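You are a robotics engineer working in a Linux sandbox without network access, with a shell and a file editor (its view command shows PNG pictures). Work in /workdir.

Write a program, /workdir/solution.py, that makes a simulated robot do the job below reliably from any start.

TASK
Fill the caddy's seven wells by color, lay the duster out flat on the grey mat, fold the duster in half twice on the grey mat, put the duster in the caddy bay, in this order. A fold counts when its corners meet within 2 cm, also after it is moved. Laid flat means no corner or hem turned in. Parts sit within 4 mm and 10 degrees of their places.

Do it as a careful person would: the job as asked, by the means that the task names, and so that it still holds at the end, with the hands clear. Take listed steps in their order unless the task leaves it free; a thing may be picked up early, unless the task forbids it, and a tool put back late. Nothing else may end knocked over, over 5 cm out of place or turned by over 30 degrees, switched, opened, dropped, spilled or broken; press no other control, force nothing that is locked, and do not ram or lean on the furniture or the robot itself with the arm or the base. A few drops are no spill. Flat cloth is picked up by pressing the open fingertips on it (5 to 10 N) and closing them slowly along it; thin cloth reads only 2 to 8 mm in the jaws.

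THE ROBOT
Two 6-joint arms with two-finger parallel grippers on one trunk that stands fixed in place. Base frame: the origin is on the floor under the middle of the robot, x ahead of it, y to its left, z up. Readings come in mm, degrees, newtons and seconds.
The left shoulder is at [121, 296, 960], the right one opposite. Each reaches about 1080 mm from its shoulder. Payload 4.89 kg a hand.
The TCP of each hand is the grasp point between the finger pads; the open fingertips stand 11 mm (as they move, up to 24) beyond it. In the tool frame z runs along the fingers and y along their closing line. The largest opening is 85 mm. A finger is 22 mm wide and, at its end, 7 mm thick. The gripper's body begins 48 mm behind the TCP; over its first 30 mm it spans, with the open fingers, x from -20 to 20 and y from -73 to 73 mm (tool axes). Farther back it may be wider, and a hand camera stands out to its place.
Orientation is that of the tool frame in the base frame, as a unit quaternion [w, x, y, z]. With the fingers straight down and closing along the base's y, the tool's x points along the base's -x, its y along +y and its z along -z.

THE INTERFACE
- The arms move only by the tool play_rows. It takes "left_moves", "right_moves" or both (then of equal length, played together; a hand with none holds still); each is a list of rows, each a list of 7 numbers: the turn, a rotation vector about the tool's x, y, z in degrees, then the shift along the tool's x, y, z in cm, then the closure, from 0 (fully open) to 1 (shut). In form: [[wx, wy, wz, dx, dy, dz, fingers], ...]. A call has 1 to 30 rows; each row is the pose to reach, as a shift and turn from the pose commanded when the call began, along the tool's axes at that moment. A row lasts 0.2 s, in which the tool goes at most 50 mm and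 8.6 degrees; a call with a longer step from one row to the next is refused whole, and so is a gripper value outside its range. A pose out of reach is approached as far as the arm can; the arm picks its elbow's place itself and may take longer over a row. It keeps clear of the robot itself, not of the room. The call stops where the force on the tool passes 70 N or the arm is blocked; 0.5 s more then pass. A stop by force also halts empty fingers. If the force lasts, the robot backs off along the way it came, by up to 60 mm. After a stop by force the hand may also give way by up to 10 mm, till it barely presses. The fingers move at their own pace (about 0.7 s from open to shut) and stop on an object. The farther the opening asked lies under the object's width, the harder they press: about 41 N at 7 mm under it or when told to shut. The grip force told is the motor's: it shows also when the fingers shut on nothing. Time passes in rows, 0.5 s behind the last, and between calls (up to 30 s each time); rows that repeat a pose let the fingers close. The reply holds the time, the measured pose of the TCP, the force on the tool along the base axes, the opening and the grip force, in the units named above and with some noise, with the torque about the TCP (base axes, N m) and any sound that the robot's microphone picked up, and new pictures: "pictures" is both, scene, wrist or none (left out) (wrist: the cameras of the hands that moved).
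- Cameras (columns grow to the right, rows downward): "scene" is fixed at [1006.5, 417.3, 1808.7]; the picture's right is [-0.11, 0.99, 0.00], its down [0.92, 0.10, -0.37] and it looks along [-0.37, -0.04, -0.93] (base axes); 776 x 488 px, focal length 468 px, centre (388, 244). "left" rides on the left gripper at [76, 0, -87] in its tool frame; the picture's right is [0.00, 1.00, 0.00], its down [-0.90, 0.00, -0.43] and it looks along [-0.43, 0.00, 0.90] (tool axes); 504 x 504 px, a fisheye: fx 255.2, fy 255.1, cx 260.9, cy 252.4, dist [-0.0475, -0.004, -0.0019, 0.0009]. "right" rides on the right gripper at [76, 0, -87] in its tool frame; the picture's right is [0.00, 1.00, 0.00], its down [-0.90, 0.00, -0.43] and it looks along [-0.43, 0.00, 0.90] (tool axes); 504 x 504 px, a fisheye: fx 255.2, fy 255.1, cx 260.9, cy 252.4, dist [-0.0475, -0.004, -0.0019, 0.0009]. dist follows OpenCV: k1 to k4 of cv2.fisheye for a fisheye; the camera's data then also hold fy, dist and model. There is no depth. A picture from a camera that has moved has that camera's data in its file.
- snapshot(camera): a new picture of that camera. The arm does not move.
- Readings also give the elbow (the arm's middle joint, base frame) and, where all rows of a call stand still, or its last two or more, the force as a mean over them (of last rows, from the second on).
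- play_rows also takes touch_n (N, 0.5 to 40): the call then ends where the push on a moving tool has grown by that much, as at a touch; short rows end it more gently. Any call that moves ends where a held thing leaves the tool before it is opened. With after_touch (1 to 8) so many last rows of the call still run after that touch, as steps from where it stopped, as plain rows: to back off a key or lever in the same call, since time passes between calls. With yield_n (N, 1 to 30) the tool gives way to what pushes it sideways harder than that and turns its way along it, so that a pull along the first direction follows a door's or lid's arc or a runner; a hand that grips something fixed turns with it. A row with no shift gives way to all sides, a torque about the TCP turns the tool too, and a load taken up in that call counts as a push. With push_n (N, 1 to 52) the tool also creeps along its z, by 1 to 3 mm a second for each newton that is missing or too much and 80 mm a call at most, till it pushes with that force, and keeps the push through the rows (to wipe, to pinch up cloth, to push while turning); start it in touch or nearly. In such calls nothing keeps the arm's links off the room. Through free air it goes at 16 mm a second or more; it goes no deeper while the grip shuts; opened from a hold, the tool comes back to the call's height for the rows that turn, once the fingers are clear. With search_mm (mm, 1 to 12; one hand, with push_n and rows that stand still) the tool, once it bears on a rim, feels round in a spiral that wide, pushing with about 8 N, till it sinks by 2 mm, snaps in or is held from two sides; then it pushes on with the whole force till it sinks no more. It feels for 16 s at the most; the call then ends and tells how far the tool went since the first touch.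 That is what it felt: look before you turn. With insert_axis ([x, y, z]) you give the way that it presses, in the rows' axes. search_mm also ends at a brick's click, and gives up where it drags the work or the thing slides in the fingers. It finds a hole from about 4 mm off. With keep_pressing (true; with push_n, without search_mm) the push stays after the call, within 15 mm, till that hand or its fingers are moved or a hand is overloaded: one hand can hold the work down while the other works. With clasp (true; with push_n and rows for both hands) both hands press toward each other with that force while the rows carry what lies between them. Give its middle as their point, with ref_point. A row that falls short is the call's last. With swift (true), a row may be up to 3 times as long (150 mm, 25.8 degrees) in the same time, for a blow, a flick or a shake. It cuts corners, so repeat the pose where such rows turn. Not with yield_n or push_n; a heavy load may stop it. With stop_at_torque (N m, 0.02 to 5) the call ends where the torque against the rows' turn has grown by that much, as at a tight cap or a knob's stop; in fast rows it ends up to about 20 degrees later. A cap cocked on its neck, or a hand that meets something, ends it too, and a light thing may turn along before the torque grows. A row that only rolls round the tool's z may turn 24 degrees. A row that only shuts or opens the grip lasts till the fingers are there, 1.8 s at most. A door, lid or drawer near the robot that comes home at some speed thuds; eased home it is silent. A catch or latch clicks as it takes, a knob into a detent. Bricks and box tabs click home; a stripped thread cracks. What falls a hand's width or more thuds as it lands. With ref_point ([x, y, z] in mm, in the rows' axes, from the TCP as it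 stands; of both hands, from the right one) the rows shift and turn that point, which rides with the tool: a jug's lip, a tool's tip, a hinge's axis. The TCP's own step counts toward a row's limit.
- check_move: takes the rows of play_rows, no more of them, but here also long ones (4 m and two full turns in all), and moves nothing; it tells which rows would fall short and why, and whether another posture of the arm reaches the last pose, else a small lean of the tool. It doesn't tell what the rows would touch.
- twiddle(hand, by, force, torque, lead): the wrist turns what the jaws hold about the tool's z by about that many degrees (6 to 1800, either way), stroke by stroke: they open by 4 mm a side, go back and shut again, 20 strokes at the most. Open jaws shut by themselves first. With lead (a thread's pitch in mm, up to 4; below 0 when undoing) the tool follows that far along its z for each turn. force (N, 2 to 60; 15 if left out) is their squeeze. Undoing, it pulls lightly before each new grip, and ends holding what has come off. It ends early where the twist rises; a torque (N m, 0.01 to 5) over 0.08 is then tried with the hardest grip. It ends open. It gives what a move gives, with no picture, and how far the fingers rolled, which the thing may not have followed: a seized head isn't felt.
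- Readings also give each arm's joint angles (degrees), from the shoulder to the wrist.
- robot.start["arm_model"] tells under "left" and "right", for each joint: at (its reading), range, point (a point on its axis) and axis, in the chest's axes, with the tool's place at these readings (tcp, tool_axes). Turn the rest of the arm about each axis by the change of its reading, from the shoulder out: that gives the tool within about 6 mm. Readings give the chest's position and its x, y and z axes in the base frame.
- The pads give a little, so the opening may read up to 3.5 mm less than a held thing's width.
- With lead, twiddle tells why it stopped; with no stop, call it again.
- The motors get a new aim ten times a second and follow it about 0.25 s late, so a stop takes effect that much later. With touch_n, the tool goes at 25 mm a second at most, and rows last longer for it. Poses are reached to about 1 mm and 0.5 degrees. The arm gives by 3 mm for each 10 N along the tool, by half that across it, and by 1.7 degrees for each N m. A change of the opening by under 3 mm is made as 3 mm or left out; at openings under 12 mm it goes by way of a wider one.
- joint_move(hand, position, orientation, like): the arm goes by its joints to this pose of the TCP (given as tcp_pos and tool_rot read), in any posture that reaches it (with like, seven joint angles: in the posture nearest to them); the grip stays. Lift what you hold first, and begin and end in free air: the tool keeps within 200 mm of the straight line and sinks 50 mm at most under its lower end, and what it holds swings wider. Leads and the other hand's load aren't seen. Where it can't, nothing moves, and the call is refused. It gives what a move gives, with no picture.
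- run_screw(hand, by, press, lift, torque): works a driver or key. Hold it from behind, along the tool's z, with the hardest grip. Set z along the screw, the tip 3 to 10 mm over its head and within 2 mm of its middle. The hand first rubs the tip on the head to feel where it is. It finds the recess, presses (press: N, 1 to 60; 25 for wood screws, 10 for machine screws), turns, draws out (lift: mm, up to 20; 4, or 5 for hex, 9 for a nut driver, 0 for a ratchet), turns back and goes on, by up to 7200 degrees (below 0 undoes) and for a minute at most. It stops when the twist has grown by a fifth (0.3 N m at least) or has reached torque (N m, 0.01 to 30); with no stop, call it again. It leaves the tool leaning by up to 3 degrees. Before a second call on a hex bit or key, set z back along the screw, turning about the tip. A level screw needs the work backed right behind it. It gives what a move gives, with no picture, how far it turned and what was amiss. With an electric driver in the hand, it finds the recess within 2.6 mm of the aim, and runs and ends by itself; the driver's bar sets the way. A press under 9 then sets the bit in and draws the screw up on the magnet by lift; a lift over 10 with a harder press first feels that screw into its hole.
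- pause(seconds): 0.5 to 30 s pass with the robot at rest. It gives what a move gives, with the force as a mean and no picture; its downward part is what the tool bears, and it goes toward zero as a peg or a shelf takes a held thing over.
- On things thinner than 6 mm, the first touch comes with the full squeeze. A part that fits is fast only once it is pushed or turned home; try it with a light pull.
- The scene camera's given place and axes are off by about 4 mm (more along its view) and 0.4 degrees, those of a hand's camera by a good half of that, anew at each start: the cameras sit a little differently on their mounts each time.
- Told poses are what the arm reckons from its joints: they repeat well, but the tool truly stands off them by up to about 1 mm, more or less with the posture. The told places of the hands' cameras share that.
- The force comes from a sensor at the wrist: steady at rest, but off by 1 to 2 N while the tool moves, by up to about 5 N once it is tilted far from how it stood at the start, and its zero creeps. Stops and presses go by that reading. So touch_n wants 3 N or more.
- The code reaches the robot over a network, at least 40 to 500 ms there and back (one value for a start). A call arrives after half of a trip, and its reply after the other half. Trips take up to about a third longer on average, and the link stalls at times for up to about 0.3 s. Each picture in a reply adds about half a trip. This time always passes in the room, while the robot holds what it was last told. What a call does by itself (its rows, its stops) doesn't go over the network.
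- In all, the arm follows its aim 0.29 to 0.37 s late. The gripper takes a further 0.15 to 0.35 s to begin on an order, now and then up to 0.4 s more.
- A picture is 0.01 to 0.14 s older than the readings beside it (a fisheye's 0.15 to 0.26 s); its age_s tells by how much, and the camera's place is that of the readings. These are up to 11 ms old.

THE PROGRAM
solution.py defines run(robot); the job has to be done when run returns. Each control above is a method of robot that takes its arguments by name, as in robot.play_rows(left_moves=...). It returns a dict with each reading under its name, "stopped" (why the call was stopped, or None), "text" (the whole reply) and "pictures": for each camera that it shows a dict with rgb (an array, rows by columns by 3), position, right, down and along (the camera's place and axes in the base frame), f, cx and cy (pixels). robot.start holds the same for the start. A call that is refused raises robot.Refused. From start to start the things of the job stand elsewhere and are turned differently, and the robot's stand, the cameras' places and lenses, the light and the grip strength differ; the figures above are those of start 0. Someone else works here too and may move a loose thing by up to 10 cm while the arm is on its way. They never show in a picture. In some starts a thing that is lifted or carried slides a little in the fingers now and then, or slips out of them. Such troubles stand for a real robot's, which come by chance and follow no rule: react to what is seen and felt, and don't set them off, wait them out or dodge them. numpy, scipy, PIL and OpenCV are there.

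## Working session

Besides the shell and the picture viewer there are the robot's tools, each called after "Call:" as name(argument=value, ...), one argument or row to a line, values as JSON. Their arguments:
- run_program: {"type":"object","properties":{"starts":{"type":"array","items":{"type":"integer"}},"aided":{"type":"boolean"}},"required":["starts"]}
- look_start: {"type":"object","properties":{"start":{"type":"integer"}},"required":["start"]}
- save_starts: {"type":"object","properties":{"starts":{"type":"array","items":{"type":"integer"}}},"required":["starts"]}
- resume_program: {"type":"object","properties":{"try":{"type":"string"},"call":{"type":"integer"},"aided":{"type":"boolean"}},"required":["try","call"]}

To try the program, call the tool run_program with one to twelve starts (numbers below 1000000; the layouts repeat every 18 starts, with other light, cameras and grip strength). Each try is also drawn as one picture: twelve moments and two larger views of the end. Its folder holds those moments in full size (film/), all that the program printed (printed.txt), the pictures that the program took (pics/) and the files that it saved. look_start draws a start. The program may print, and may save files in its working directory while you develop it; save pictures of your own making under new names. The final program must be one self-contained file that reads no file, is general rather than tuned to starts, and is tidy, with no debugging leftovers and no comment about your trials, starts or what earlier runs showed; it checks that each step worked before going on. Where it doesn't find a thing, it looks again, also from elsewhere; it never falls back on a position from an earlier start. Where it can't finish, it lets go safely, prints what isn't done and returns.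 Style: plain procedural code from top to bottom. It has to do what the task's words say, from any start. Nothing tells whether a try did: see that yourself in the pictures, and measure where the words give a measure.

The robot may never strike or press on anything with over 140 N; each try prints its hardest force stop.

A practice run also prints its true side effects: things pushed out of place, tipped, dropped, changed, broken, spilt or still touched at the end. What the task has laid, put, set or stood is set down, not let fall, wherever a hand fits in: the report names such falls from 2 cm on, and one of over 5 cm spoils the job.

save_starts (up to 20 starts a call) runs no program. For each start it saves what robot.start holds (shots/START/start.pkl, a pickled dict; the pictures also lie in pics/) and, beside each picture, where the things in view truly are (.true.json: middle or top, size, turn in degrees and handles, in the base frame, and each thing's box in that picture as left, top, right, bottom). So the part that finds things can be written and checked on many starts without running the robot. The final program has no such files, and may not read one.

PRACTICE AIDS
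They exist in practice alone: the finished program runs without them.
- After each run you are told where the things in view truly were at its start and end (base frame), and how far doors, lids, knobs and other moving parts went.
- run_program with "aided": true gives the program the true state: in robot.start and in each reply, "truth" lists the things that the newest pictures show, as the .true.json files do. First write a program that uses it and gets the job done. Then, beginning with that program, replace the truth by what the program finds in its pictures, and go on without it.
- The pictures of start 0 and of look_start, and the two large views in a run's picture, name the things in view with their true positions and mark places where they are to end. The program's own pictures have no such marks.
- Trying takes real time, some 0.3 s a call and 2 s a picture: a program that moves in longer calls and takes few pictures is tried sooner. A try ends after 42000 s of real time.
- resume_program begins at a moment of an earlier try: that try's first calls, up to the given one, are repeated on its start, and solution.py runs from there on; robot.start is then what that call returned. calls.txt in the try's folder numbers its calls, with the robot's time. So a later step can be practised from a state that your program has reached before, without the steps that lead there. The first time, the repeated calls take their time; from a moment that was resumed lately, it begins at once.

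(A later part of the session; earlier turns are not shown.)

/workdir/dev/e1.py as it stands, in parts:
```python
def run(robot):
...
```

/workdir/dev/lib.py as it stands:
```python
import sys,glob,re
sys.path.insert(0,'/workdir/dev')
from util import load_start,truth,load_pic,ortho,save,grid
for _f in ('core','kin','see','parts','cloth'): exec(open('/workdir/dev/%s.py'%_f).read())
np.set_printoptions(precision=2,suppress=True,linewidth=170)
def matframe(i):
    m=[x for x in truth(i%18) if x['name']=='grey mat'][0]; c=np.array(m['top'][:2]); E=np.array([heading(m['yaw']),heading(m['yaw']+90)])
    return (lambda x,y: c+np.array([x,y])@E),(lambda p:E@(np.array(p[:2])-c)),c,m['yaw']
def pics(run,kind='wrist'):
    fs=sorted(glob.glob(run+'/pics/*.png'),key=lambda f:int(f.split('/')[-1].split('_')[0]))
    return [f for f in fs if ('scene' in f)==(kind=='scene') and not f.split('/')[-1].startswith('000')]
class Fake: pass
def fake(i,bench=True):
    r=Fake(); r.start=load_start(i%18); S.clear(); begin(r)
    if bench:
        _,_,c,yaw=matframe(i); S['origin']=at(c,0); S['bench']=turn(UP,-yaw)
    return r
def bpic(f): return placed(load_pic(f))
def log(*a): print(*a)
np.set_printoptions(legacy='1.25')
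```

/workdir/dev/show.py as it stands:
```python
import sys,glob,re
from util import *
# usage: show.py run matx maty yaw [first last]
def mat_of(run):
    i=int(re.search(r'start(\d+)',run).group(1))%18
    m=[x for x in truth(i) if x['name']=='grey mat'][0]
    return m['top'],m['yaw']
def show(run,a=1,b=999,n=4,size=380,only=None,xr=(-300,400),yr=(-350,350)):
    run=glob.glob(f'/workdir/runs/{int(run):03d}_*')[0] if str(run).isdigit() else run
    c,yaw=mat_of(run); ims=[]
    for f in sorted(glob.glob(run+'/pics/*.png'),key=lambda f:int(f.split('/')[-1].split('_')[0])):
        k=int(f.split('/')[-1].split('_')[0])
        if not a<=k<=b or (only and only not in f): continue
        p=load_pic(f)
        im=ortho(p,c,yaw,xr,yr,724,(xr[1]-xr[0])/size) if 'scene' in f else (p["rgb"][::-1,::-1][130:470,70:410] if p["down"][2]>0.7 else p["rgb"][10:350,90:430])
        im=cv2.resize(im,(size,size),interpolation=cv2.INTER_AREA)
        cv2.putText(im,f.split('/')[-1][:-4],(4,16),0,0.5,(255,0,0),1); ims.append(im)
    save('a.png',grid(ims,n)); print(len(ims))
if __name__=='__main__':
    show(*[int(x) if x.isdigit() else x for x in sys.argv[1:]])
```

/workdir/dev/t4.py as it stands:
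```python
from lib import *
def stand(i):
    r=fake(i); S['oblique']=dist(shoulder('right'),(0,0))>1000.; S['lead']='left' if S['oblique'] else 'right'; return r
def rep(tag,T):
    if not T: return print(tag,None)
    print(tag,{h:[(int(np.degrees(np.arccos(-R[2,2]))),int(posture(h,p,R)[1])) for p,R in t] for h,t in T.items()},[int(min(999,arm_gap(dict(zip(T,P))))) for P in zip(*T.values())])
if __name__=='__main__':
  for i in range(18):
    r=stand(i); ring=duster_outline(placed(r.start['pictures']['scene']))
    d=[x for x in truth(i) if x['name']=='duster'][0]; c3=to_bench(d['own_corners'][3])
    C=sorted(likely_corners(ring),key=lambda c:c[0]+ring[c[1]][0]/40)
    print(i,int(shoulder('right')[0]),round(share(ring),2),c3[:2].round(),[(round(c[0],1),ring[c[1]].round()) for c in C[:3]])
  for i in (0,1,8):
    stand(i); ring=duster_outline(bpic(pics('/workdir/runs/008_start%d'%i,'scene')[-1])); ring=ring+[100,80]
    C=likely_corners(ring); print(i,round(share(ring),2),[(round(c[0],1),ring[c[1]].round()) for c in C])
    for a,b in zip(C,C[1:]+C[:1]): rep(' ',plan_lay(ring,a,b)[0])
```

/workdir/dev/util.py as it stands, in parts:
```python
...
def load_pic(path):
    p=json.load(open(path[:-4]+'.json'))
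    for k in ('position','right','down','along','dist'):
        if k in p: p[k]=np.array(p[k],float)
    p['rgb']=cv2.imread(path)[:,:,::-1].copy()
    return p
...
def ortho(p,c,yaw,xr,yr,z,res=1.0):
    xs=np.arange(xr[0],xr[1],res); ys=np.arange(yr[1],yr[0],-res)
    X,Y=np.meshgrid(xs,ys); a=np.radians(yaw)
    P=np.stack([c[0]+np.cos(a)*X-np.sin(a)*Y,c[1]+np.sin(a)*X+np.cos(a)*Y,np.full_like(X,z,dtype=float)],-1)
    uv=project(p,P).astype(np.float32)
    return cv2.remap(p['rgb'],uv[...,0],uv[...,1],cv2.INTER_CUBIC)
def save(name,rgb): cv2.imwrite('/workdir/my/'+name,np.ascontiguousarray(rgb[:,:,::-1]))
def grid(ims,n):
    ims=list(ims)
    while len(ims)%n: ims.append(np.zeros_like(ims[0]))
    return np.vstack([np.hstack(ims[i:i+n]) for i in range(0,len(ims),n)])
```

```bash
cd /workdir/dev; wc -l ../solution.py; sed 's/array//g' ../runs/056_start0/log.txt | head -42 | cut -c1-175; echo; sed 's/array//g' ../runs/056_start1/log.txt | grep -v "corner\|share\|gathered" | head -36 | cut -c1-150
```

```text
1329 ../solution.py
  10 true_up left 0.97 {'left': ([1.6, 0. , 0. ]), 'right': ([0., 0., 0.]), 'scene': ([0., 0., 0.])}
  14 TRUE survey (246,-110,-1) (288,-192,-1) (344,33,0) (249,38,0) top 51.0 open 0.35 pairs 95 all 233 w 0.0 85.2
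  14 share 0.32 [(2.9, ([ 310., -186.])), (1.6, ([394.,  38.])), (1.0, ([256.,  35.])), (6.8, ([ 245., -122.]))]
  14 drag [255.95  34.55] 5
  22   corner left [255.95  34.55] [-6.29 -0.67]
  31   gathered [(8.1, 2.0)]
  47 TRUE survey (64,-112,1) (197,-98,1) (141,98,1) (-121,52,1) top 33.0 open 0.65 pairs 247 all 351 w 39.6 85.2
  47 share 0.65 [(4.0, ([  43., -152.])), (0.8, ([202., -99.])), (1.6, ([138., 109.])), (3.4, ([-104.,   82.])), (2.6, ([-135.,   22.]))]
  47 pairs [(8.2, ([202., -99.]), ([138., 109.])), (8.6, ([138., 109.]), ([-135.,   22.])), (8.9, ([138., 109.]), ([-104.,   82.]))]
  54   corner left [138.36 108.77] [-4.6   3.03]
  59   corner right [201.51 -99.04] [-3.19 -3.06]
  72   gathered [(8.5, 3.6), (7.9, 4.0)]
  80   taut 201.0 [-0.35 -2.62 -0.2 ] [-0.92  2.47  0.1 ]
  82 SHORT  ['each, approached as far as the arm can: row 3 (row 3: joint 3 at its end (1 is at the shoulder); short by 20.0 mm and 3.0 degrees)']
  82 LOST [2.8, 1.6]
  90 SHORT  ['reach, approached as far as the arm can: row 3 (row 3: joint 3 at its end (1 is at the shoulder); short by 6.0 mm and 0.0 degrees)']
 100 TRUE survey (170,-136,8) (-110,-158,15) (-86,-3,1) (141,105,1) top 31.0 open 0.78 pairs 243 all 363 w 39.6 39.6
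 100 share 0.77 [(1.2, ([ 173., -136.])), (2.5, ([142., 111.])), (2.4, ([-113.,   60.])), (1.0, ([-105., -158.]))]
 100 pairs [(3.5, ([-105., -158.]), ([ 173., -136.])), (7.7, ([ 173., -136.]), ([142., 111.])), (9.3, ([-113.,   60.]), ([-105., -158.]))]
 106   corner left [141.98 110.8 ] [-8.35  0.72]
 111   corner right [ 173.08 -135.54] [-2.84 -1.22]
 123   gathered [(6.9, 2.8), (7.9, 3.6)]
 131   taut 257.0 [-0.57 -2.69  0.  ] [-1.91  3.18 -0.2 ]
 142 SHORT  [' out of reach, approached as far as the arm can: row 3 (row 3: the arm would meet the other arm; short by 15.0 mm and 0.0 degrees)']
 143 SHORT  [' out of reach, approached as far as the arm can: row 1 (row 1: the arm would meet the other arm; short by 35.0 mm and 1.0 degrees)']
 144 SHORT  [' out of reach, approached as far as the arm can: row 1 (row 1: the arm would meet the other arm; short by 43.0 mm and 3.0 degrees)']
 144 TRUE survey (-123,-180,3) (169,-158,1) (139,122,2) (-132,90,13) top 21.0 open 0.94 pairs 280 all 398 w 39.6 39.6
 144 flat? 0.942 [281.87 284.24 298.82 304.43] [ 6.4  0.6 25.8 10.7] 21.1
 144 share 0.94 [(0.8, ([ 173., -157.])), (3.6, ([146., 116.])), (6.3, ([-130.,   91.])), (9.4, ([-142.,   37.])), (2.0, ([-113., -180.]))]
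 144 pairs [(3.5, ([-113., -180.]), ([ 173., -157.])), (6.8, ([ 173., -157.]), ([146., 116.])), (11.1, ([-130.,   91.]), ([-113., -180.]))]
 147   corner left [145.84 116.  ] [-8.71  3.18]
 151   corner right [ 172.71 -157.06] [-3.76 -2.2 ]
 164   gathered [(8.2, 3.2), (7.3, 2.0)]
 173   taut 261.0 [-0.42 -0.42 -0.2 ] [-0.64  0.64  0.1 ]
 183 SHORT  ['d out of reach, approached as far as the arm can: row 2 (row 2: the arm would meet the other arm; short by 5.0 mm and 0.0 degrees)']
 184 SHORT  [' out of reach, approached as far as the arm can: row 1 (row 1: the arm would meet the other arm; short by 43.0 mm and 1.0 degrees)']
 185 SHORT  [' out of reach, approached as far as the arm can: row 1 (row 1: the arm would meet the other arm; short by 43.0 mm and 3.0 degrees)']
 185 TRUE survey (171,-190,7) (-110,-192,15) (-115,95,16) (152,90,4) top 16.0 open 0.97 pairs 281 all 404 w 40.0 40.0
 185 flat? 0.967 [297.21 298.47 293.28 293.93] [ 5.7 21.  13.5  5.5] 13.7
 185 share 0.97 [(1.2, ([ 175., -187.])), (3.8, ([154.,  94.])), (2.0, ([-113.,   95.])), (0.9, ([-107., -194.]))]
 185 pairs [(3.0, ([-107., -194.]), ([ 175., -187.])), (4.3, ([-113.,   95.]), ([-107., -194.])), (7.0, ([ 175., -187.]), ([154.,  94.]))]
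 188   corner left [-113.25   94.54] [-1.09  1.87]

  12 true_up right 0.95 {'left': ([0., 0., 0.]), 'right': ([1.5, 0. , 0. ]), 'scene': ([0., 0., 0.])}
  19 TRUE survey (263,-165,-1) (298,-245,-1) (316,-5,-1) (214,-39,0) top 57.0 open 0.32 pairs 107 all 240 w 85.2 0.0
  19 drag [218.82 -42.19] 5
  45 SHORT  ['reach, approached as far as the arm can: row 7 (row 7: joint 3 at its end (1 is at the shoulder); short by 8.0 mm and 0.0 degrees)']
  51 TRUE survey (3,-187,1) (197,-132,2) (143,144,1) (-105,51,1) top 41.0 open 0.81 pairs 264 all 359 w 85.2 40.0
  51 pairs [(3.6, ([ 199., -133.]), ([146., 139.])), (8.1, ([-117.,    8.]), ([   9., -187.])), (8.4, ([146., 139.]), ([-117.,    8.]))]
  88   taut 221.0 [0.  0.2 0. ] [ 0.3  0.3 -1.3]
 108 TRUE survey (109,81,19) (88,-201,1) (-199,-179,4) (-135,71,24) top 24.0 open 0.94 pairs 283 all 403 w 39.6 39.6
 108 flat? 0.911 [282.86 287.24 286.71 289.95] [ 5.8  3.6 36.3  2.5] 24.6
 108 pairs [(3.4, ([-191., -180.]), ([  92., -200.])), (3.7, ([  92., -200.]), ([109.,  83.])), (8.4, ([-175.,   56.]), ([-191., -180.]))]
 141   taut 259.0 [ 1.6  0.5 -0.5] [-1.6  0.1 -1.1]
 161 TRUE survey (158,-187,1) (133,100,15) (-149,83,15) (-126,-194,14) top 15.0 open 0.97 pairs 284 all 409 w 40.0 40.0
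 161 flat? 0.936 [287.38 293.93 284.71 290.64] [1.5 7.7 3.4 9.6] 6.3
 161 pairs [(3.4, ([ 159., -188.]), ([140.,  96.])), (3.5, ([140.,  96.]), ([-142.,   79.])), (4.1, ([-121., -198.]), ([ 159., -188.]))]
 193   taut 254.0 [4.  0.4 0. ] [-3.6  0.7 -0.6]
 212 TRUE survey (164,-157,1) (125,108,1) (-139,103,6) (-123,-164,16) top 27.0 open 0.9 pairs 267 all 399 w 40.0 40.4
 212 pairs [(4.0, ([-120., -165.]), ([ 165., -157.])), (6.8, ([-143.,   88.]), ([-120., -165.])), (7.5, ([141., 105.]), ([-143.,   88.]))]
 246   taut 255.0 [3.4 0.2 0.1] [-3.3  0.3 -0.7]
 267 TRUE survey (132,86,21) (110,-181,4) (-174,-161,5) (-135,93,29) top 29.0 open 0.94 pairs 268 all 393 w 40.0 40.0
 267 flat? 0.91 [278.71 292.28 280.08 293.29] [13.2  3.4 18.1  4.8] 16.7
 267 pairs [(5.1, ([-169., -160.]), ([ 119., -177.])), (6.6, ([ 119., -177.]), ([137.,  88.])), (8.5, ([137.,  88.]), ([-150.,   94.]))]
 301   taut 255.0 [ 3.7  0.2 -0.4] [-3.7 -0.2 -0.7]
 321 TRUE survey (164,-162,1) (144,61,3) (-141,67,19) (-128,-170,1) top 27.0 open 0.83 pairs 238 all 381 w 40.0 40.0
 321 pairs [(4.8, ([-121., -170.]), ([ 165., -163.])), (8.0, ([154.,  75.]), ([-135.,   78.])), (8.3, ([ 165., -163.]), ([154.,  75.]))]
 353   taut 260.0 [1.3 0.2 0.1] [-1.7  1.1 -0.6]
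 372 TRUE survey (137,103,17) (139,-180,4) (-152,-180,4) (-141,88,16) top 17.0 open 0.94 pairs 283 all 404 w 40.0 40.0
 372 flat? 0.924 [284.29 291.63 275.42 297.57] [9.1 3.6 1.6 4.1] 5.6
 372 pairs [(4.2, ([-146., -179.]), ([ 144., -179.])), (4.7, ([-147.,   91.]), ([-146., -179.])), (6.2, ([137., 104.]), ([-147.,   91.]))]
 401   taut 259.0 [2.9 0.4 0.5] [-2.7  0.6 -1.5]
 422 TRUE survey (166,-171,1) (139,105,14) (-151,83,15) (-126,-199,1) top 16.0 open 0.98 pairs 283 all 406 w 40.0 40.0
 422 flat? 0.96 [294.23 297.43 291.4  293.07] [ 5.4 14.1  7.1  5.9] 12.3
 422 pairs [(5.3, ([-121., -198.]), ([ 166., -174.])), (5.7, ([-144.,   81.]), ([-121., -198.])), (7.3, ([142., 102.]), ([-144.,   81.]))]
 455   taut 260.0 [0.9 0.4 0.2] [-1.   0.5 -1.1]
 475 TRUE survey (143,105,14) (158,-170,8) (-135,-195,4) (-135,78,17) top 17.0 open 0.95 pairs 275 all 409 w 40.0 40.4
 475 flat? 0.923 [280.5  291.35 279.55 297.12] [10.2  3.3  1.3  2.4] 9.0
 475 pairs [(4.5, ([-143.,   82.]), ([-129., -196.])), (5.7, ([-129., -196.]), ([ 162., -169.])), (6.1, ([141., 106.]), ([-143.,   82.]))]
```

```bash
cd /workdir/dev; cat > sc.py <<'E'
import sys
from show import *
# sc.py RUN[:start] ... : scene pictures as plans
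ims=[]; size=int(sys.argv[1]); n=int(sys.argv[2])
for a in sys.argv[3:]:
    a=a.split(':'); run=glob.glob('/workdir/runs/%03d_start%s'%(int(a[0]),a[1] if len(a)>1 and a[1] else '*'))[0]; c,yaw=mat_of(run)
    fs=[f for f in sorted(glob.glob(run+'/pics/*scene.png'),key=lambda f:int(f.split('/')[-1].split('_')[0]))][2:]
    if len(a)>2: fs=eval('fs[%s]'%a[2].replace('/',':'))
    for f in fs:
        im=cv2.resize(ortho(load_pic(f),c,yaw,(-230,290),(-270,200),724,1.5),(size,size*47//52),interpolation=cv2.INTER_AREA)
        cv2.putText(im,run.split('start')[1]+':'+f.split('/')[-1][:3],(2,12),0,0.42,(255,0,0),1); ims.append(im)
save('a.png',grid(ims,n))
E
python3 sc.py 220 6 56:0:0/6 56:1:0/12
```

```text
(no output)
```

View /workdir/my/a.png

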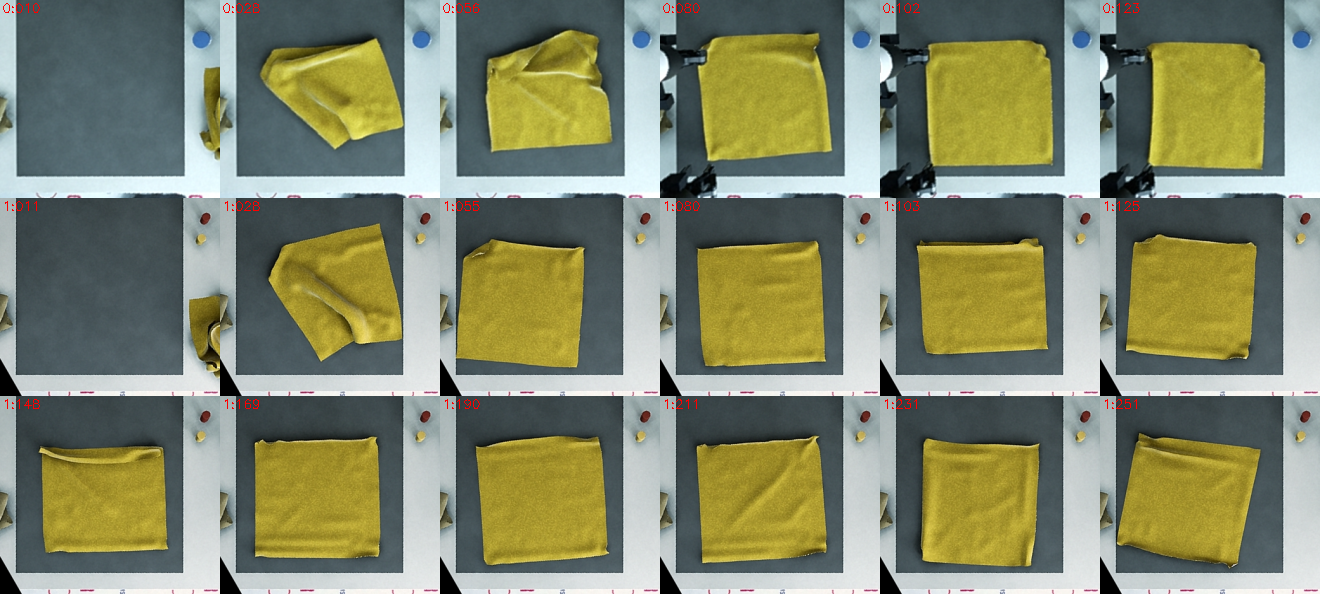

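```bash
cd /workdir/dev; sed 's/array//g' ../runs/056_start0/log.txt | tail -n +43 | grep -v "share\|pairs \[\|flat?\|corner\|gathered" | cut -c1-165 | sed 's/out of reach, approached as far as the arm can//; s/the commanded.*//' | head -24; awk '$2>145 && $2<163' ../runs/056_start1/calls.txt
```

```text
 214   taut 260.0 [-0.42 -5.09 -0.3 ] [-1.13  5.23 -0.4 ]
 225 SHORT  [' : row 3 (row 3: the arm would meet the other arm; short by 15.0 mm and 0.0 degrees)']
 226 SHORT  [' : row 1 (row 1: the arm would meet the other arm; short by 40.0 mm and 1.0 degrees)']
 227 SHORT  [' : row 1 (row 1: the arm would meet the other arm; short by 42.0 mm and 3.0 degrees)']
 227 TRUE survey (146,-202,7) (-125,-187,1) (-117,91,13) (139,78,4) top 19.0 open 0.9 pairs 271 all 393 w 40.0 40.0
 229 SHORT  [' : row 6 (row 6: the arm would meet the other arm; short by 13.0 mm and 5.0 degrees)']
 255   taut 237.0 [ 0.07 -4.6  -0.1 ] [-1.2   3.75 -0.7 ]
 256 SHORT  ['each, approached as far as the arm can: row 3 (row 3: joint 3 at its end (1 is at the shoulder); short by 10.0 mm and 1.0 degrees)']
 256 LOST [1.6, 1.6]
 265 SHORT  ['reach, approached as far as the arm can: row 5 (row 5: joint 3 at its end (1 is at the shoulder); short by 5.0 mm and 0.0 degrees)']
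 275 TRUE survey (-101,-168,13) (-116,98,13) (156,109,19) (168,-141,3) top 19.0 open 0.92 pairs 265 all 377 w 40.4 40.4
 307   taut 241.0 [-0.28 -2.69 -0.5 ] [-1.06  2.47  0.  ]
 308 SHORT  ['each, approached as far as the arm can: row 3 (row 3: joint 3 at its end (1 is at the shoulder); short by 10.0 mm and 1.0 degrees)']
 308 LOST [2.0, 2.4]
 319 SHORT  ['reach, approached as far as the arm can: row 5 (row 5: joint 3 at its end (1 is at the shoulder); short by 6.0 mm and 0.0 degrees)']
 327 TRUE survey (-125,-179,12) (-130,75,11) (129,95,15) (137,-161,3) top 15.0 open 0.88 pairs 257 all 374 w 40.0 40.4
 361   taut 240.0 [ 0.14 -2.83 -0.6 ] [-0.49  2.05  0.4 ]
 362 SHORT  ['each, approached as far as the arm can: row 2 (row 2: joint 3 at its end (1 is at the shoulder); short by 10.0 mm and 1.0 degrees)']
 362 LOST [1.6, 2.4]
 372 SHORT  ['reach, approached as far as the arm can: row 4 (row 4: joint 3 at its end (1 is at the shoulder); short by 8.0 mm and 0.0 degrees)']
 380 TRUE survey (-126,-180,11) (-105,78,4) (118,107,15) (134,-150,2) top 27.0 open 0.85 pairs 259 all 376 w 39.6 40.4
 380 drag [-119.66 -178.37] 7
 400 TRUE survey (-135,-182,8) (-106,78,4) (118,107,15) (134,-150,2) top 27.0 open 0.86 pairs 261 all 383 w 44.8 40.4
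 400 drag [-129.95 -179.34] 7
53 145.4 s play_rows
54 148.1 s play_rows
55 150.4 s play_rows
56 152.1 s play_rows
57 156.3 s play_rows
58 161.0 s play_rows
59 161.2 s snapshot
```

```bash
cd /workdir/dev; sed 's/array//g' ../runs/056_start0/log.txt | awk '$1>=380' | grep -v "share\|pairs \[\|flat?" | cut -c1-215 | sed 's/out of reach, approached as far as the arm can//; s/the commanded.*//' | head -22; awk '$2>128 && $2<146' ../runs/056_start1/calls.txt; ls ../runs/056_start0/pics | tr '\n' ' ' | tail -c 500
```

```text
 380 TRUE survey (-126,-180,11) (-105,78,4) (118,107,15) (134,-150,2) top 27.0 open 0.85 pairs 259 all 376 w 39.6 40.4
 380 drag [-119.66 -178.37] 7
 385   corner left [-119.66 -178.37] [-6.81  2.05]
 391   gathered [(-0.3, 0.0)]
 400 TRUE survey (-135,-182,8) (-106,78,4) (118,107,15) (134,-150,2) top 27.0 open 0.86 pairs 261 all 383 w 44.8 40.4
 400 drag [-129.95 -179.34] 7
 405   corner left [-129.95 -179.34] [-4.24  0.78]
 417   gathered [(-0.7, 0.0)]
 418 SHORT stopped in row 1 (left hand): the force on the tool passed its limit a []
 427 TRUE survey (-139,-184,7) (-106,78,3) (117,105,16) (135,-151,2) top 27.0 open 0.87 pairs 263 all 385 w 44.8 40.4
 427 drag [-134.17 -181.97] 7
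 432   corner left [-134.17 -181.97] [-4.25  1.17]
 446   gathered [(1.0, 0.0)]
 455 TRUE survey (-138,-182,6) (-106,78,3) (117,105,16) (135,-151,2) top 26.0 open 0.88 pairs 261 all 383 w 45.2 40.4
 455 drag [-130.66 -181.93] 7
 461   corner left [-130.66 -181.93] [-6.26  3.32]
 468   gathered [(6.9, 0.0)]
 477 TRUE survey (-129,-184,7) (-107,78,3) (117,105,16) (134,-151,2) top 26.0 open 0.87 pairs 263 all 379 w 44.8 40.4
 477 drag [-124.26 -182.83] 7
 483   corner left [-124.26 -182.83] [-4.61  1.48]
 491   gathered [(8.3, 8.8)]
 492 SHORT stopped in row 3 (left hand): the held thing left the tool; the comman []
49 132.4 s play_rows
50 134.6 s play_rows
51 138.7 s play_rows
52 141.1 s play_rows
53 145.4 s play_rows
left.json 172_left.png 175_right.json 175_right.png 191_scene.json 191_scene.png 194_left.json 194_left.png 203_scene.json 203_scene.png 206_left.json 206_left.png 216_scene.json 216_scene.png 219_left.json 219_left.png 228_scene.json 228_scene.png 231_left.json 231_left.png 240_scene.json 240_scene.png 243_left.json 243_left.png 252_scene.json 252_scene.png 255_left.json 255_left.png 263_scene.json 263_scene.png 266_left.json 266_left.png 275_scene.json 275_scene.png 278_left.json 278_left.png 
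```

```bash
cd /workdir/dev; head -c 600 ../runs/056_start0/printed.txt; awk '$2>379 && $2<428' ../runs/056_start0/calls.txt | tr '\n' ';'; ls ../runs/056_start0 ../runs/056_start0/film; python3 - <<'E'
from t4 import *
stand(0)
for n in (194,206,219):
    p=bpic('/workdir/runs/056_start0/pics/%d_left.png'%n); print(p['position'],p['along'],p['right'])
save('a.png',grid([load_pic('/workdir/runs/056_start0/pics/%d_left.png'%n)['rgb'][::2,::2] for n in (194,206)],2))
E
```

```text
Traceback (most recent call last):
  File "solution.py", line 1324, in run
    ring=lay_flat()
  File "solution.py", line 1168, in lay_flat
    raise Trouble('the duster does not lie flat')
<run_path>.Trouble: the duster does not lie flat
157 380.9 s play_rows;158 381.0 s snapshot;159 384.3 s play_rows;160 385.2 s play_rows;161 385.3 s snapshot;162 387.3 s play_rows;163 389.4 s play_rows;164 390.6 s play_rows;165 391.6 s play_rows;166 393.1 s play_rows;167 395.6 s play_rows;168 397.1 s play_rows;169 400.1 s play_rows;170 400.3 s snapshot;171 404.4 s play_rows;172 405.3 s play_rows;173 405.4 s snapshot;174 407.3 s play_rows;175 409.4 s play_rows;176 415.9 s play_rows;177 417.7 s play_rows;178 418.8 s play_rows;179 423.0 s play_rows;180 424.7 s play_rows;181 427.9 s play_rows;../runs/056_start0:
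calls.txt
film
film.png
log.txt
pics
printed.txt
solution.py

../runs/056_start0/film:
00_0s.png
01_26s.png
02_47s.png
03_86s.png
04_124s.png
05_177s.png
06_227s.png
07_306s.png
08_400s.png
09_478s.png
10_526s.png
11_578s.png
[ -41.15 -204.64  902.8 ] [-0.31  0.29 -0.9 ] [-0.7  -0.72  0.01]
[ -56.   -215.38  900.2 ] [-0.28  0.33 -0.9 ] [-0.76 -0.65  0.  ]
[ -59.18 -218.71  900.9 ] [-0.28  0.33 -0.9 ] [-0.77 -0.64  0.  ]
```

View /workdir/runs/056_start0/film.png

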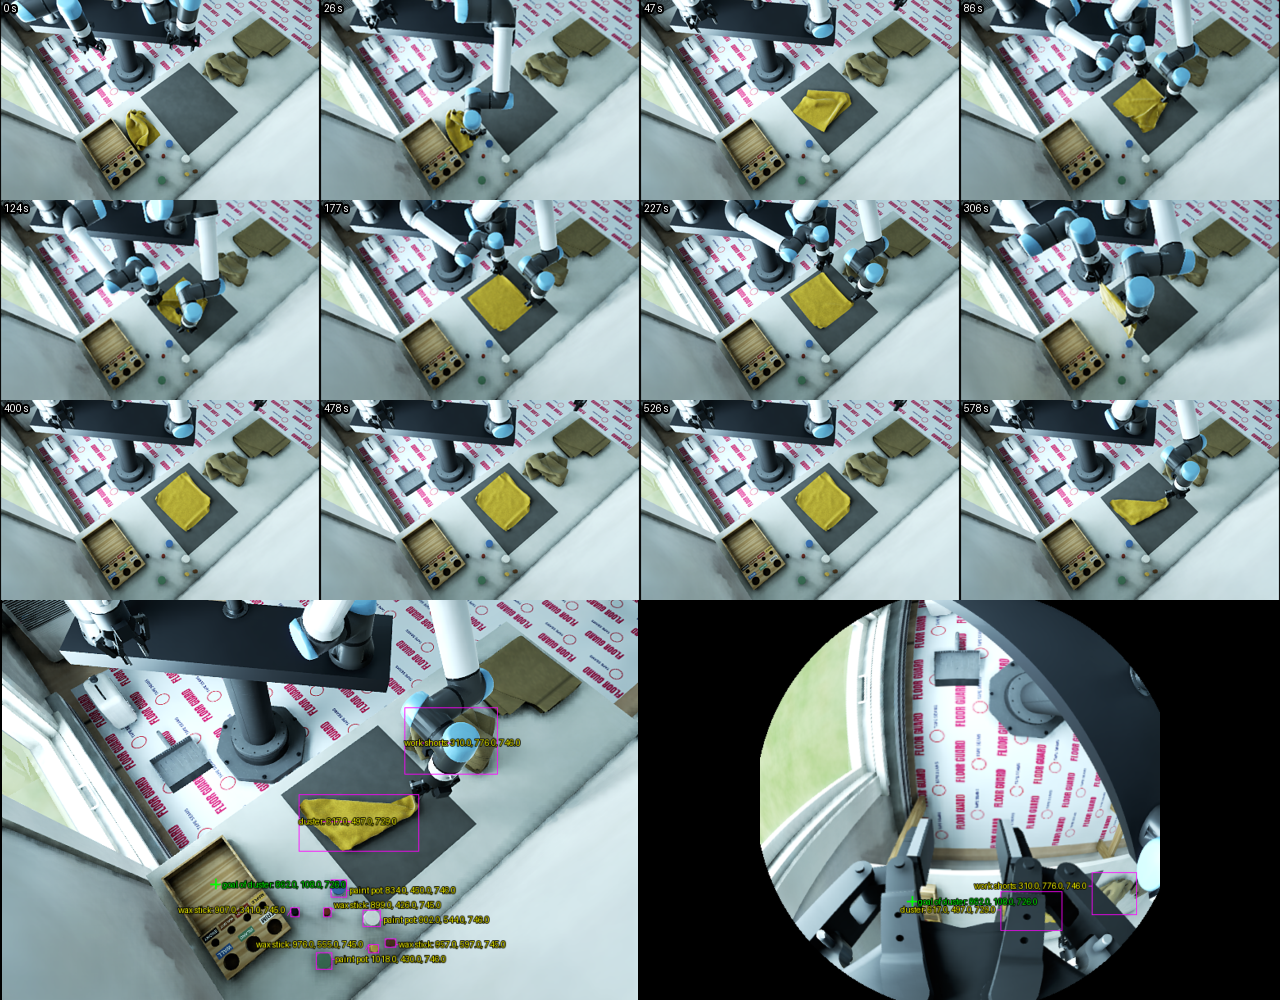

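```bash
cd /workdir; ls dev; wc -l dev/*.py; cat dev/core.py dev/kin.py
```

```text
aid.py
cloth.py
core.py
dbg.py
e1.py
e2.py
e3.py
e4.py
kin.py
last.py
lib.py
mk.sh
old
parts.py
pv.py
sc.py
see.py
show.py
t1.py
t2.py
t3.py
t3b.py
t3c.py
t4.py
t5.py
t_det.py
util.py
v.py
wr.py
  113 dev/aid.py
  475 dev/cloth.py
  156 dev/core.py
   39 dev/dbg.py
   12 dev/e1.py
   25 dev/e2.py
   16 dev/e3.py
   34 dev/e4.py
   92 dev/kin.py
   11 dev/last.py
   20 dev/lib.py
  425 dev/parts.py
   10 dev/pv.py
   12 dev/sc.py
  130 dev/see.py
   20 dev/show.py
   12 dev/t1.py
    8 dev/t2.py
   30 dev/t3.py
   26 dev/t3b.py
    9 dev/t3c.py
   16 dev/t4.py
   10 dev/t5.py
   15 dev/t_det.py
   30 dev/util.py
    7 dev/v.py
    7 dev/wr.py
 1760 total
import itertools

import cv2
import numpy as np
from scipy import ndimage
from scipy.optimize import least_squares, linear_sum_assignment
from scipy.spatial.transform import Rotation

HANDS = ('left', 'right')
UP = np.array([0.0, 0.0, 1.0])
LENS = np.array([76.0, 0.0, -87.0])        # hand camera, tool frame
TABLE, MAT_TOP = 720.0, 722.0
MAT_HALF = np.array([200.0, 220.0])
WALLS = np.array([715.0, 345.0])           # at the bench's end and behind it, from the mat's middle
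ARM_RADIUS = 65.0
HAND_BULK = np.array([[85.0, 0.0, -92.0], [0.0, 62.0, -58.0], [0.0, -62.0, -58.0]])

S = {}                                     # robot, newest readings and what has been found


class Trouble(Exception):
    """A step that can't be finished."""


# ---------------------------------------------------------------- geometry

def unit(v):
    v = np.asarray(v, float)
    return v / (np.linalg.norm(v) + 1e-12)


def dist(a, b):
    return np.linalg.norm(np.asarray(a)[..., :2] - np.asarray(b)[..., :2], axis=-1)


def at(xy, z):
    return np.array([xy[0], xy[1], z], float)


def heading(deg):
    return np.array([np.cos(np.radians(deg)), np.sin(np.radians(deg))])


def bearing(v):
    return float(np.degrees(np.arctan2(v[1], v[0])))


def wrap(deg):
    return (deg + 180.0) % 360.0 - 180.0


def axes(deg):
    """Rows: the x and y directions of a frame turned by `deg`."""
    return np.array([heading(deg), heading(deg + 90.0)])


def turn(axis, deg):
    x, y, z = unit(axis)
    K = np.array([[0.0, -z, y], [z, 0.0, -x], [-y, x, 0.0]])
    return np.eye(3) + np.sin(np.radians(deg)) * K + (1.0 - np.cos(np.radians(deg))) * K @ K


def tool_rot(yaw, tilt=0.0):
    """Fingers down, camera behind them as seen along `yaw`, fingertips swung forward by `tilt`."""
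    return turn(UP, yaw) @ turn([0, 1, 0], 180.0 - tilt)


def reach_rot(yaw, tilt):
    """Fingertips swung toward `yaw` by `tilt`, with the camera above them."""
    return tool_rot(yaw + 180.0, -tilt)


# ---------------------------------------------------------------- readings and moves, in the bench's frame

def to_bench(p):
    return S['bench'] @ (np.asarray(p, float) - S['origin'])


def note(reply):
    S['now'].update({k: v for k, v in reply.items() if k != 'pictures'})
    return reply


def pose(hand):
    w, x, y, z = S['now'][hand + '_tool_rot']
    return to_bench(S['now'][hand + '_tcp_pos']), S['bench'] @ Rotation.from_quat([x, y, z, w]).as_matrix()


def width(hand):
    return S['now'][hand + '_grip_width']


def force(hand):
    return S['bench'] @ S['now'][hand + '_force']


def closure(opening):
    return float(np.clip(1.0 - opening / 85.0, 0.0, 1.0))


def finger_length(opening):
    """How far the fingertips stand beyond the TCP."""
    return float(np.interp(opening, [0, 20, 42, 60, 85], [23.5, 23.3, 21.8, 18.5, 10.7]))


def sample(hand, stops, speed):
    """Poses and openings, one for each row, along straight legs through `stops` (place, rotation, opening, rows)."""
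    p, R = pose(hand)
    w = S['opening'][hand]
    rows = []
    for stop in stops:
        q, Q, v, n = (old if new is None else new for old, new in zip((p, R, w, 1), (*stop, None, None, None)))
        spin = Rotation.from_matrix(R.T @ Q).as_rotvec()
        n = int(np.ceil(max(n, np.linalg.norm(q - p) / (0.2 * speed), np.degrees(np.linalg.norm(spin)) / 8.0)))
        rows += [(p + t * (q - p), R @ Rotation.from_rotvec(t * spin).as_matrix(), w + t * (v - w)) for t in np.arange(1, n + 1) / n]
        p, R, w = q, Q, v
    return rows


def play(tracks, **options):
    """Plays the rows of one or both hands; tells whether they all ran."""
    n = max(len(track) for track in tracks.values())
    for first in range(0, n, 30):
        moves = {}
        for hand, track in tracks.items():
            p, R = pose(hand)
            rows = (track + [track[-1]] * n)[first:min(first + 30, n)]
            moves[hand + '_moves'] = [[*np.degrees(Rotation.from_matrix(R.T @ Q).as_rotvec()).tolist(), *(R.T @ (q - p) / 10).tolist(), closure(w)]
                                      for q, Q, w in rows]
            S['opening'][hand] = rows[-1][2]
        reply = note(S['robot'].play_rows(**moves, **options))
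        if reply['stopped'] or 'short by' in reply['text']:
            if not options: log('SHORT', (reply['stopped'] or '')[:70], [l[-130:] for l in reply['text'].split('\n') if 'short by' in l]) #DBG
            return False
    return True


def move(hand, *stops, speed=220.0, **options):
    return play({hand: sample(hand, stops, speed)}, **options)


def placed(pic):
    """A picture with its camera's place and axes in the bench's frame."""
    return {**pic, 'position': to_bench(pic['position']), **{k: S['bench'] @ pic[k] for k in ('right', 'down', 'along')}}


def snap(camera):
    pic = placed(note(S['robot'].snapshot(camera=camera))['pictures'][camera])
    pic['position'] = pic['position'] + S['lens_shift'][camera] @ [pic['right'], pic['down'], pic['along']]
    return pic


def begin(robot):
    S.update(robot=robot, now=dict(robot.start), origin=np.zeros(3), bench=np.eye(3), arms=read_arms(robot.start))
    S['opening'] = {hand: width(hand) for hand in HANDS}
    S['lens_shift'] = {camera: np.zeros(3) for camera in (*HANDS, 'scene')}


def read_arms(start):
    """Link lengths of both arms, from the arm model."""
    arms = {}
    for hand, model in start['arm_model'].items():
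        pts = np.array(model['point']) + start['chest position']
        n = np.array(model['axis'][1])
        flat = lambda v: np.linalg.norm(v - (v @ n) * n)
        along = np.array(model['axis'][5])
        tool_z = np.array(model['axis'][6])
        wrist = pts[5] + ((pts[6] - pts[5]) @ along) * along
        arms[hand] = dict(base=pts[0], side=(wrist - pts[0]) @ n, upper=flat(pts[3] - pts[1]), fore=flat(pts[4] - pts[3]),
                          neck=flat(wrist - pts[4]), hand=abs((np.array(model['tcp']) + start['chest position'] - wrist) @ tool_z))
    return arms


def posture(hand, p, R):
    """Spare reach (mm), roll of the last joint (degrees) and the arm's joints as points, elbow up."""
    arm = S['arms'][hand]
    base = to_bench(arm['base'])
    wrist = p - arm['hand'] * R[:, 2]
    d = wrist - base
    phi = np.arctan2(d[1], d[0]) - np.arcsin(np.clip(arm['side'] / np.hypot(d[0], d[1]), -1, 1))
    out, n = np.array([np.cos(phi), np.sin(phi), 0.0]), np.array([-np.sin(phi), np.cos(phi), 0.0])
    u = unit(np.cross(R[:, 2], n))
    e = wrist - arm['neck'] * u - base
    r, h = e @ out, e[2]
    span = np.hypot(r, h)
    a, b = arm['upper'], arm['fore']
    rise = np.arctan2(h, r) + np.arccos(np.clip((a * a + span * span - b * b) / (2 * a * span), -1, 1))
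    elbow = base + a * (np.cos(rise) * out + np.sin(rise) * UP)
    roll = np.degrees(np.arctan2(R[:, 1] @ -u, R[:, 0] @ -u))
    return a + b - span, roll, [base, elbow, base + r * out + h * UP, wrist - arm['neck'] * u, wrist, p]


def travel(hand, p, R, opening=None, speed=240.0):
    """Straight to a pose through free air, rolling the way that the last joint allows."""
    p0, R0 = pose(hand)
    r0, r1 = posture(hand, p0, R0)[1], posture(hand, p, R)[1]
    n = int(abs(r1 - r0) // 24) + 1
    stops = []
    for t in np.arange(1, n) / n:
        q, z = p0 + t * (p - p0), unit(R0[:, 2] + t * (R[:, 2] - R0[:, 2]))
        y = unit(np.cross(z, [1.0, 0.0, 0.0]))
        Q = np.column_stack([np.cross(y, z), y, z])
        stops.append((q, Q @ turn(UP, posture(hand, q, Q)[1] - r0 - t * (r1 - r0)), opening))
    return move(hand, *stops, (p, R, opening), speed=speed)


def margin(hand, p, R):
    """How far (mm) a pose stays from the arm's limits and from the walls."""
    spare, roll, joints = posture(hand, p, R)
    arm = np.array(joints[1:5])[:, :2] + ARM_RADIUS
    bulk = (p + HAND_BULK @ R.T)[:, :2] + 22.0
    return min(spare - 6.0, 2.0 * (169.0 - abs(roll)), np.min(WALLS - arm), np.min(WALLS - bulk))


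def shoulder(hand):
    return to_bench(S['arms'][hand]['base'])


def park(hand):
    """Draws a hand back from the bench, out of the other's way and of the scene camera's view."""
    yaw = 130.0 if hand == 'left' else 90.0
    p = at(shoulder(hand)[:2] + 420.0 * heading(yaw), 1050.0)
    if np.linalg.norm(pose(hand)[0] - p) > 20.0:
        travel(hand, p, tool_rot(yaw))


def look(hand):
    move(hand, (None, None, None, 1))
    return snap(hand)


def look_from(hand, spot, height, opening=None):
    """A picture of the hand's camera from about this place, the camera above the fingers."""
    ahead = bearing(spot[:2] - shoulder(hand)[:2])
    side = 1.0 if posture(hand, *pose(hand))[1] > -90.0 else -1.0
    options = []
    for short in (0.0, 60.0, 120.0, 200.0):
        for tilt in (12.0, 24.0):
            for yaw in ahead + np.arange(-90.0, 91.0, 10.0):
                R = reach_rot(yaw, tilt)
                p = at(spot[:2] - (0.25 * (height - TABLE) + short) * heading(yaw), height) - R @ LENS
                roll = posture(hand, p, R)[1]
                if margin(hand, p, R) > 0:
                    options.append((short + tilt + abs(yaw - ahead) / 3 + 40 * (roll * side < 0), p, R))
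    if not options:
        raise Trouble('a place on the bench is out of sight')
    travel(hand, *min(options, key=lambda o: o[0])[1:], opening)
    return look(hand)
```

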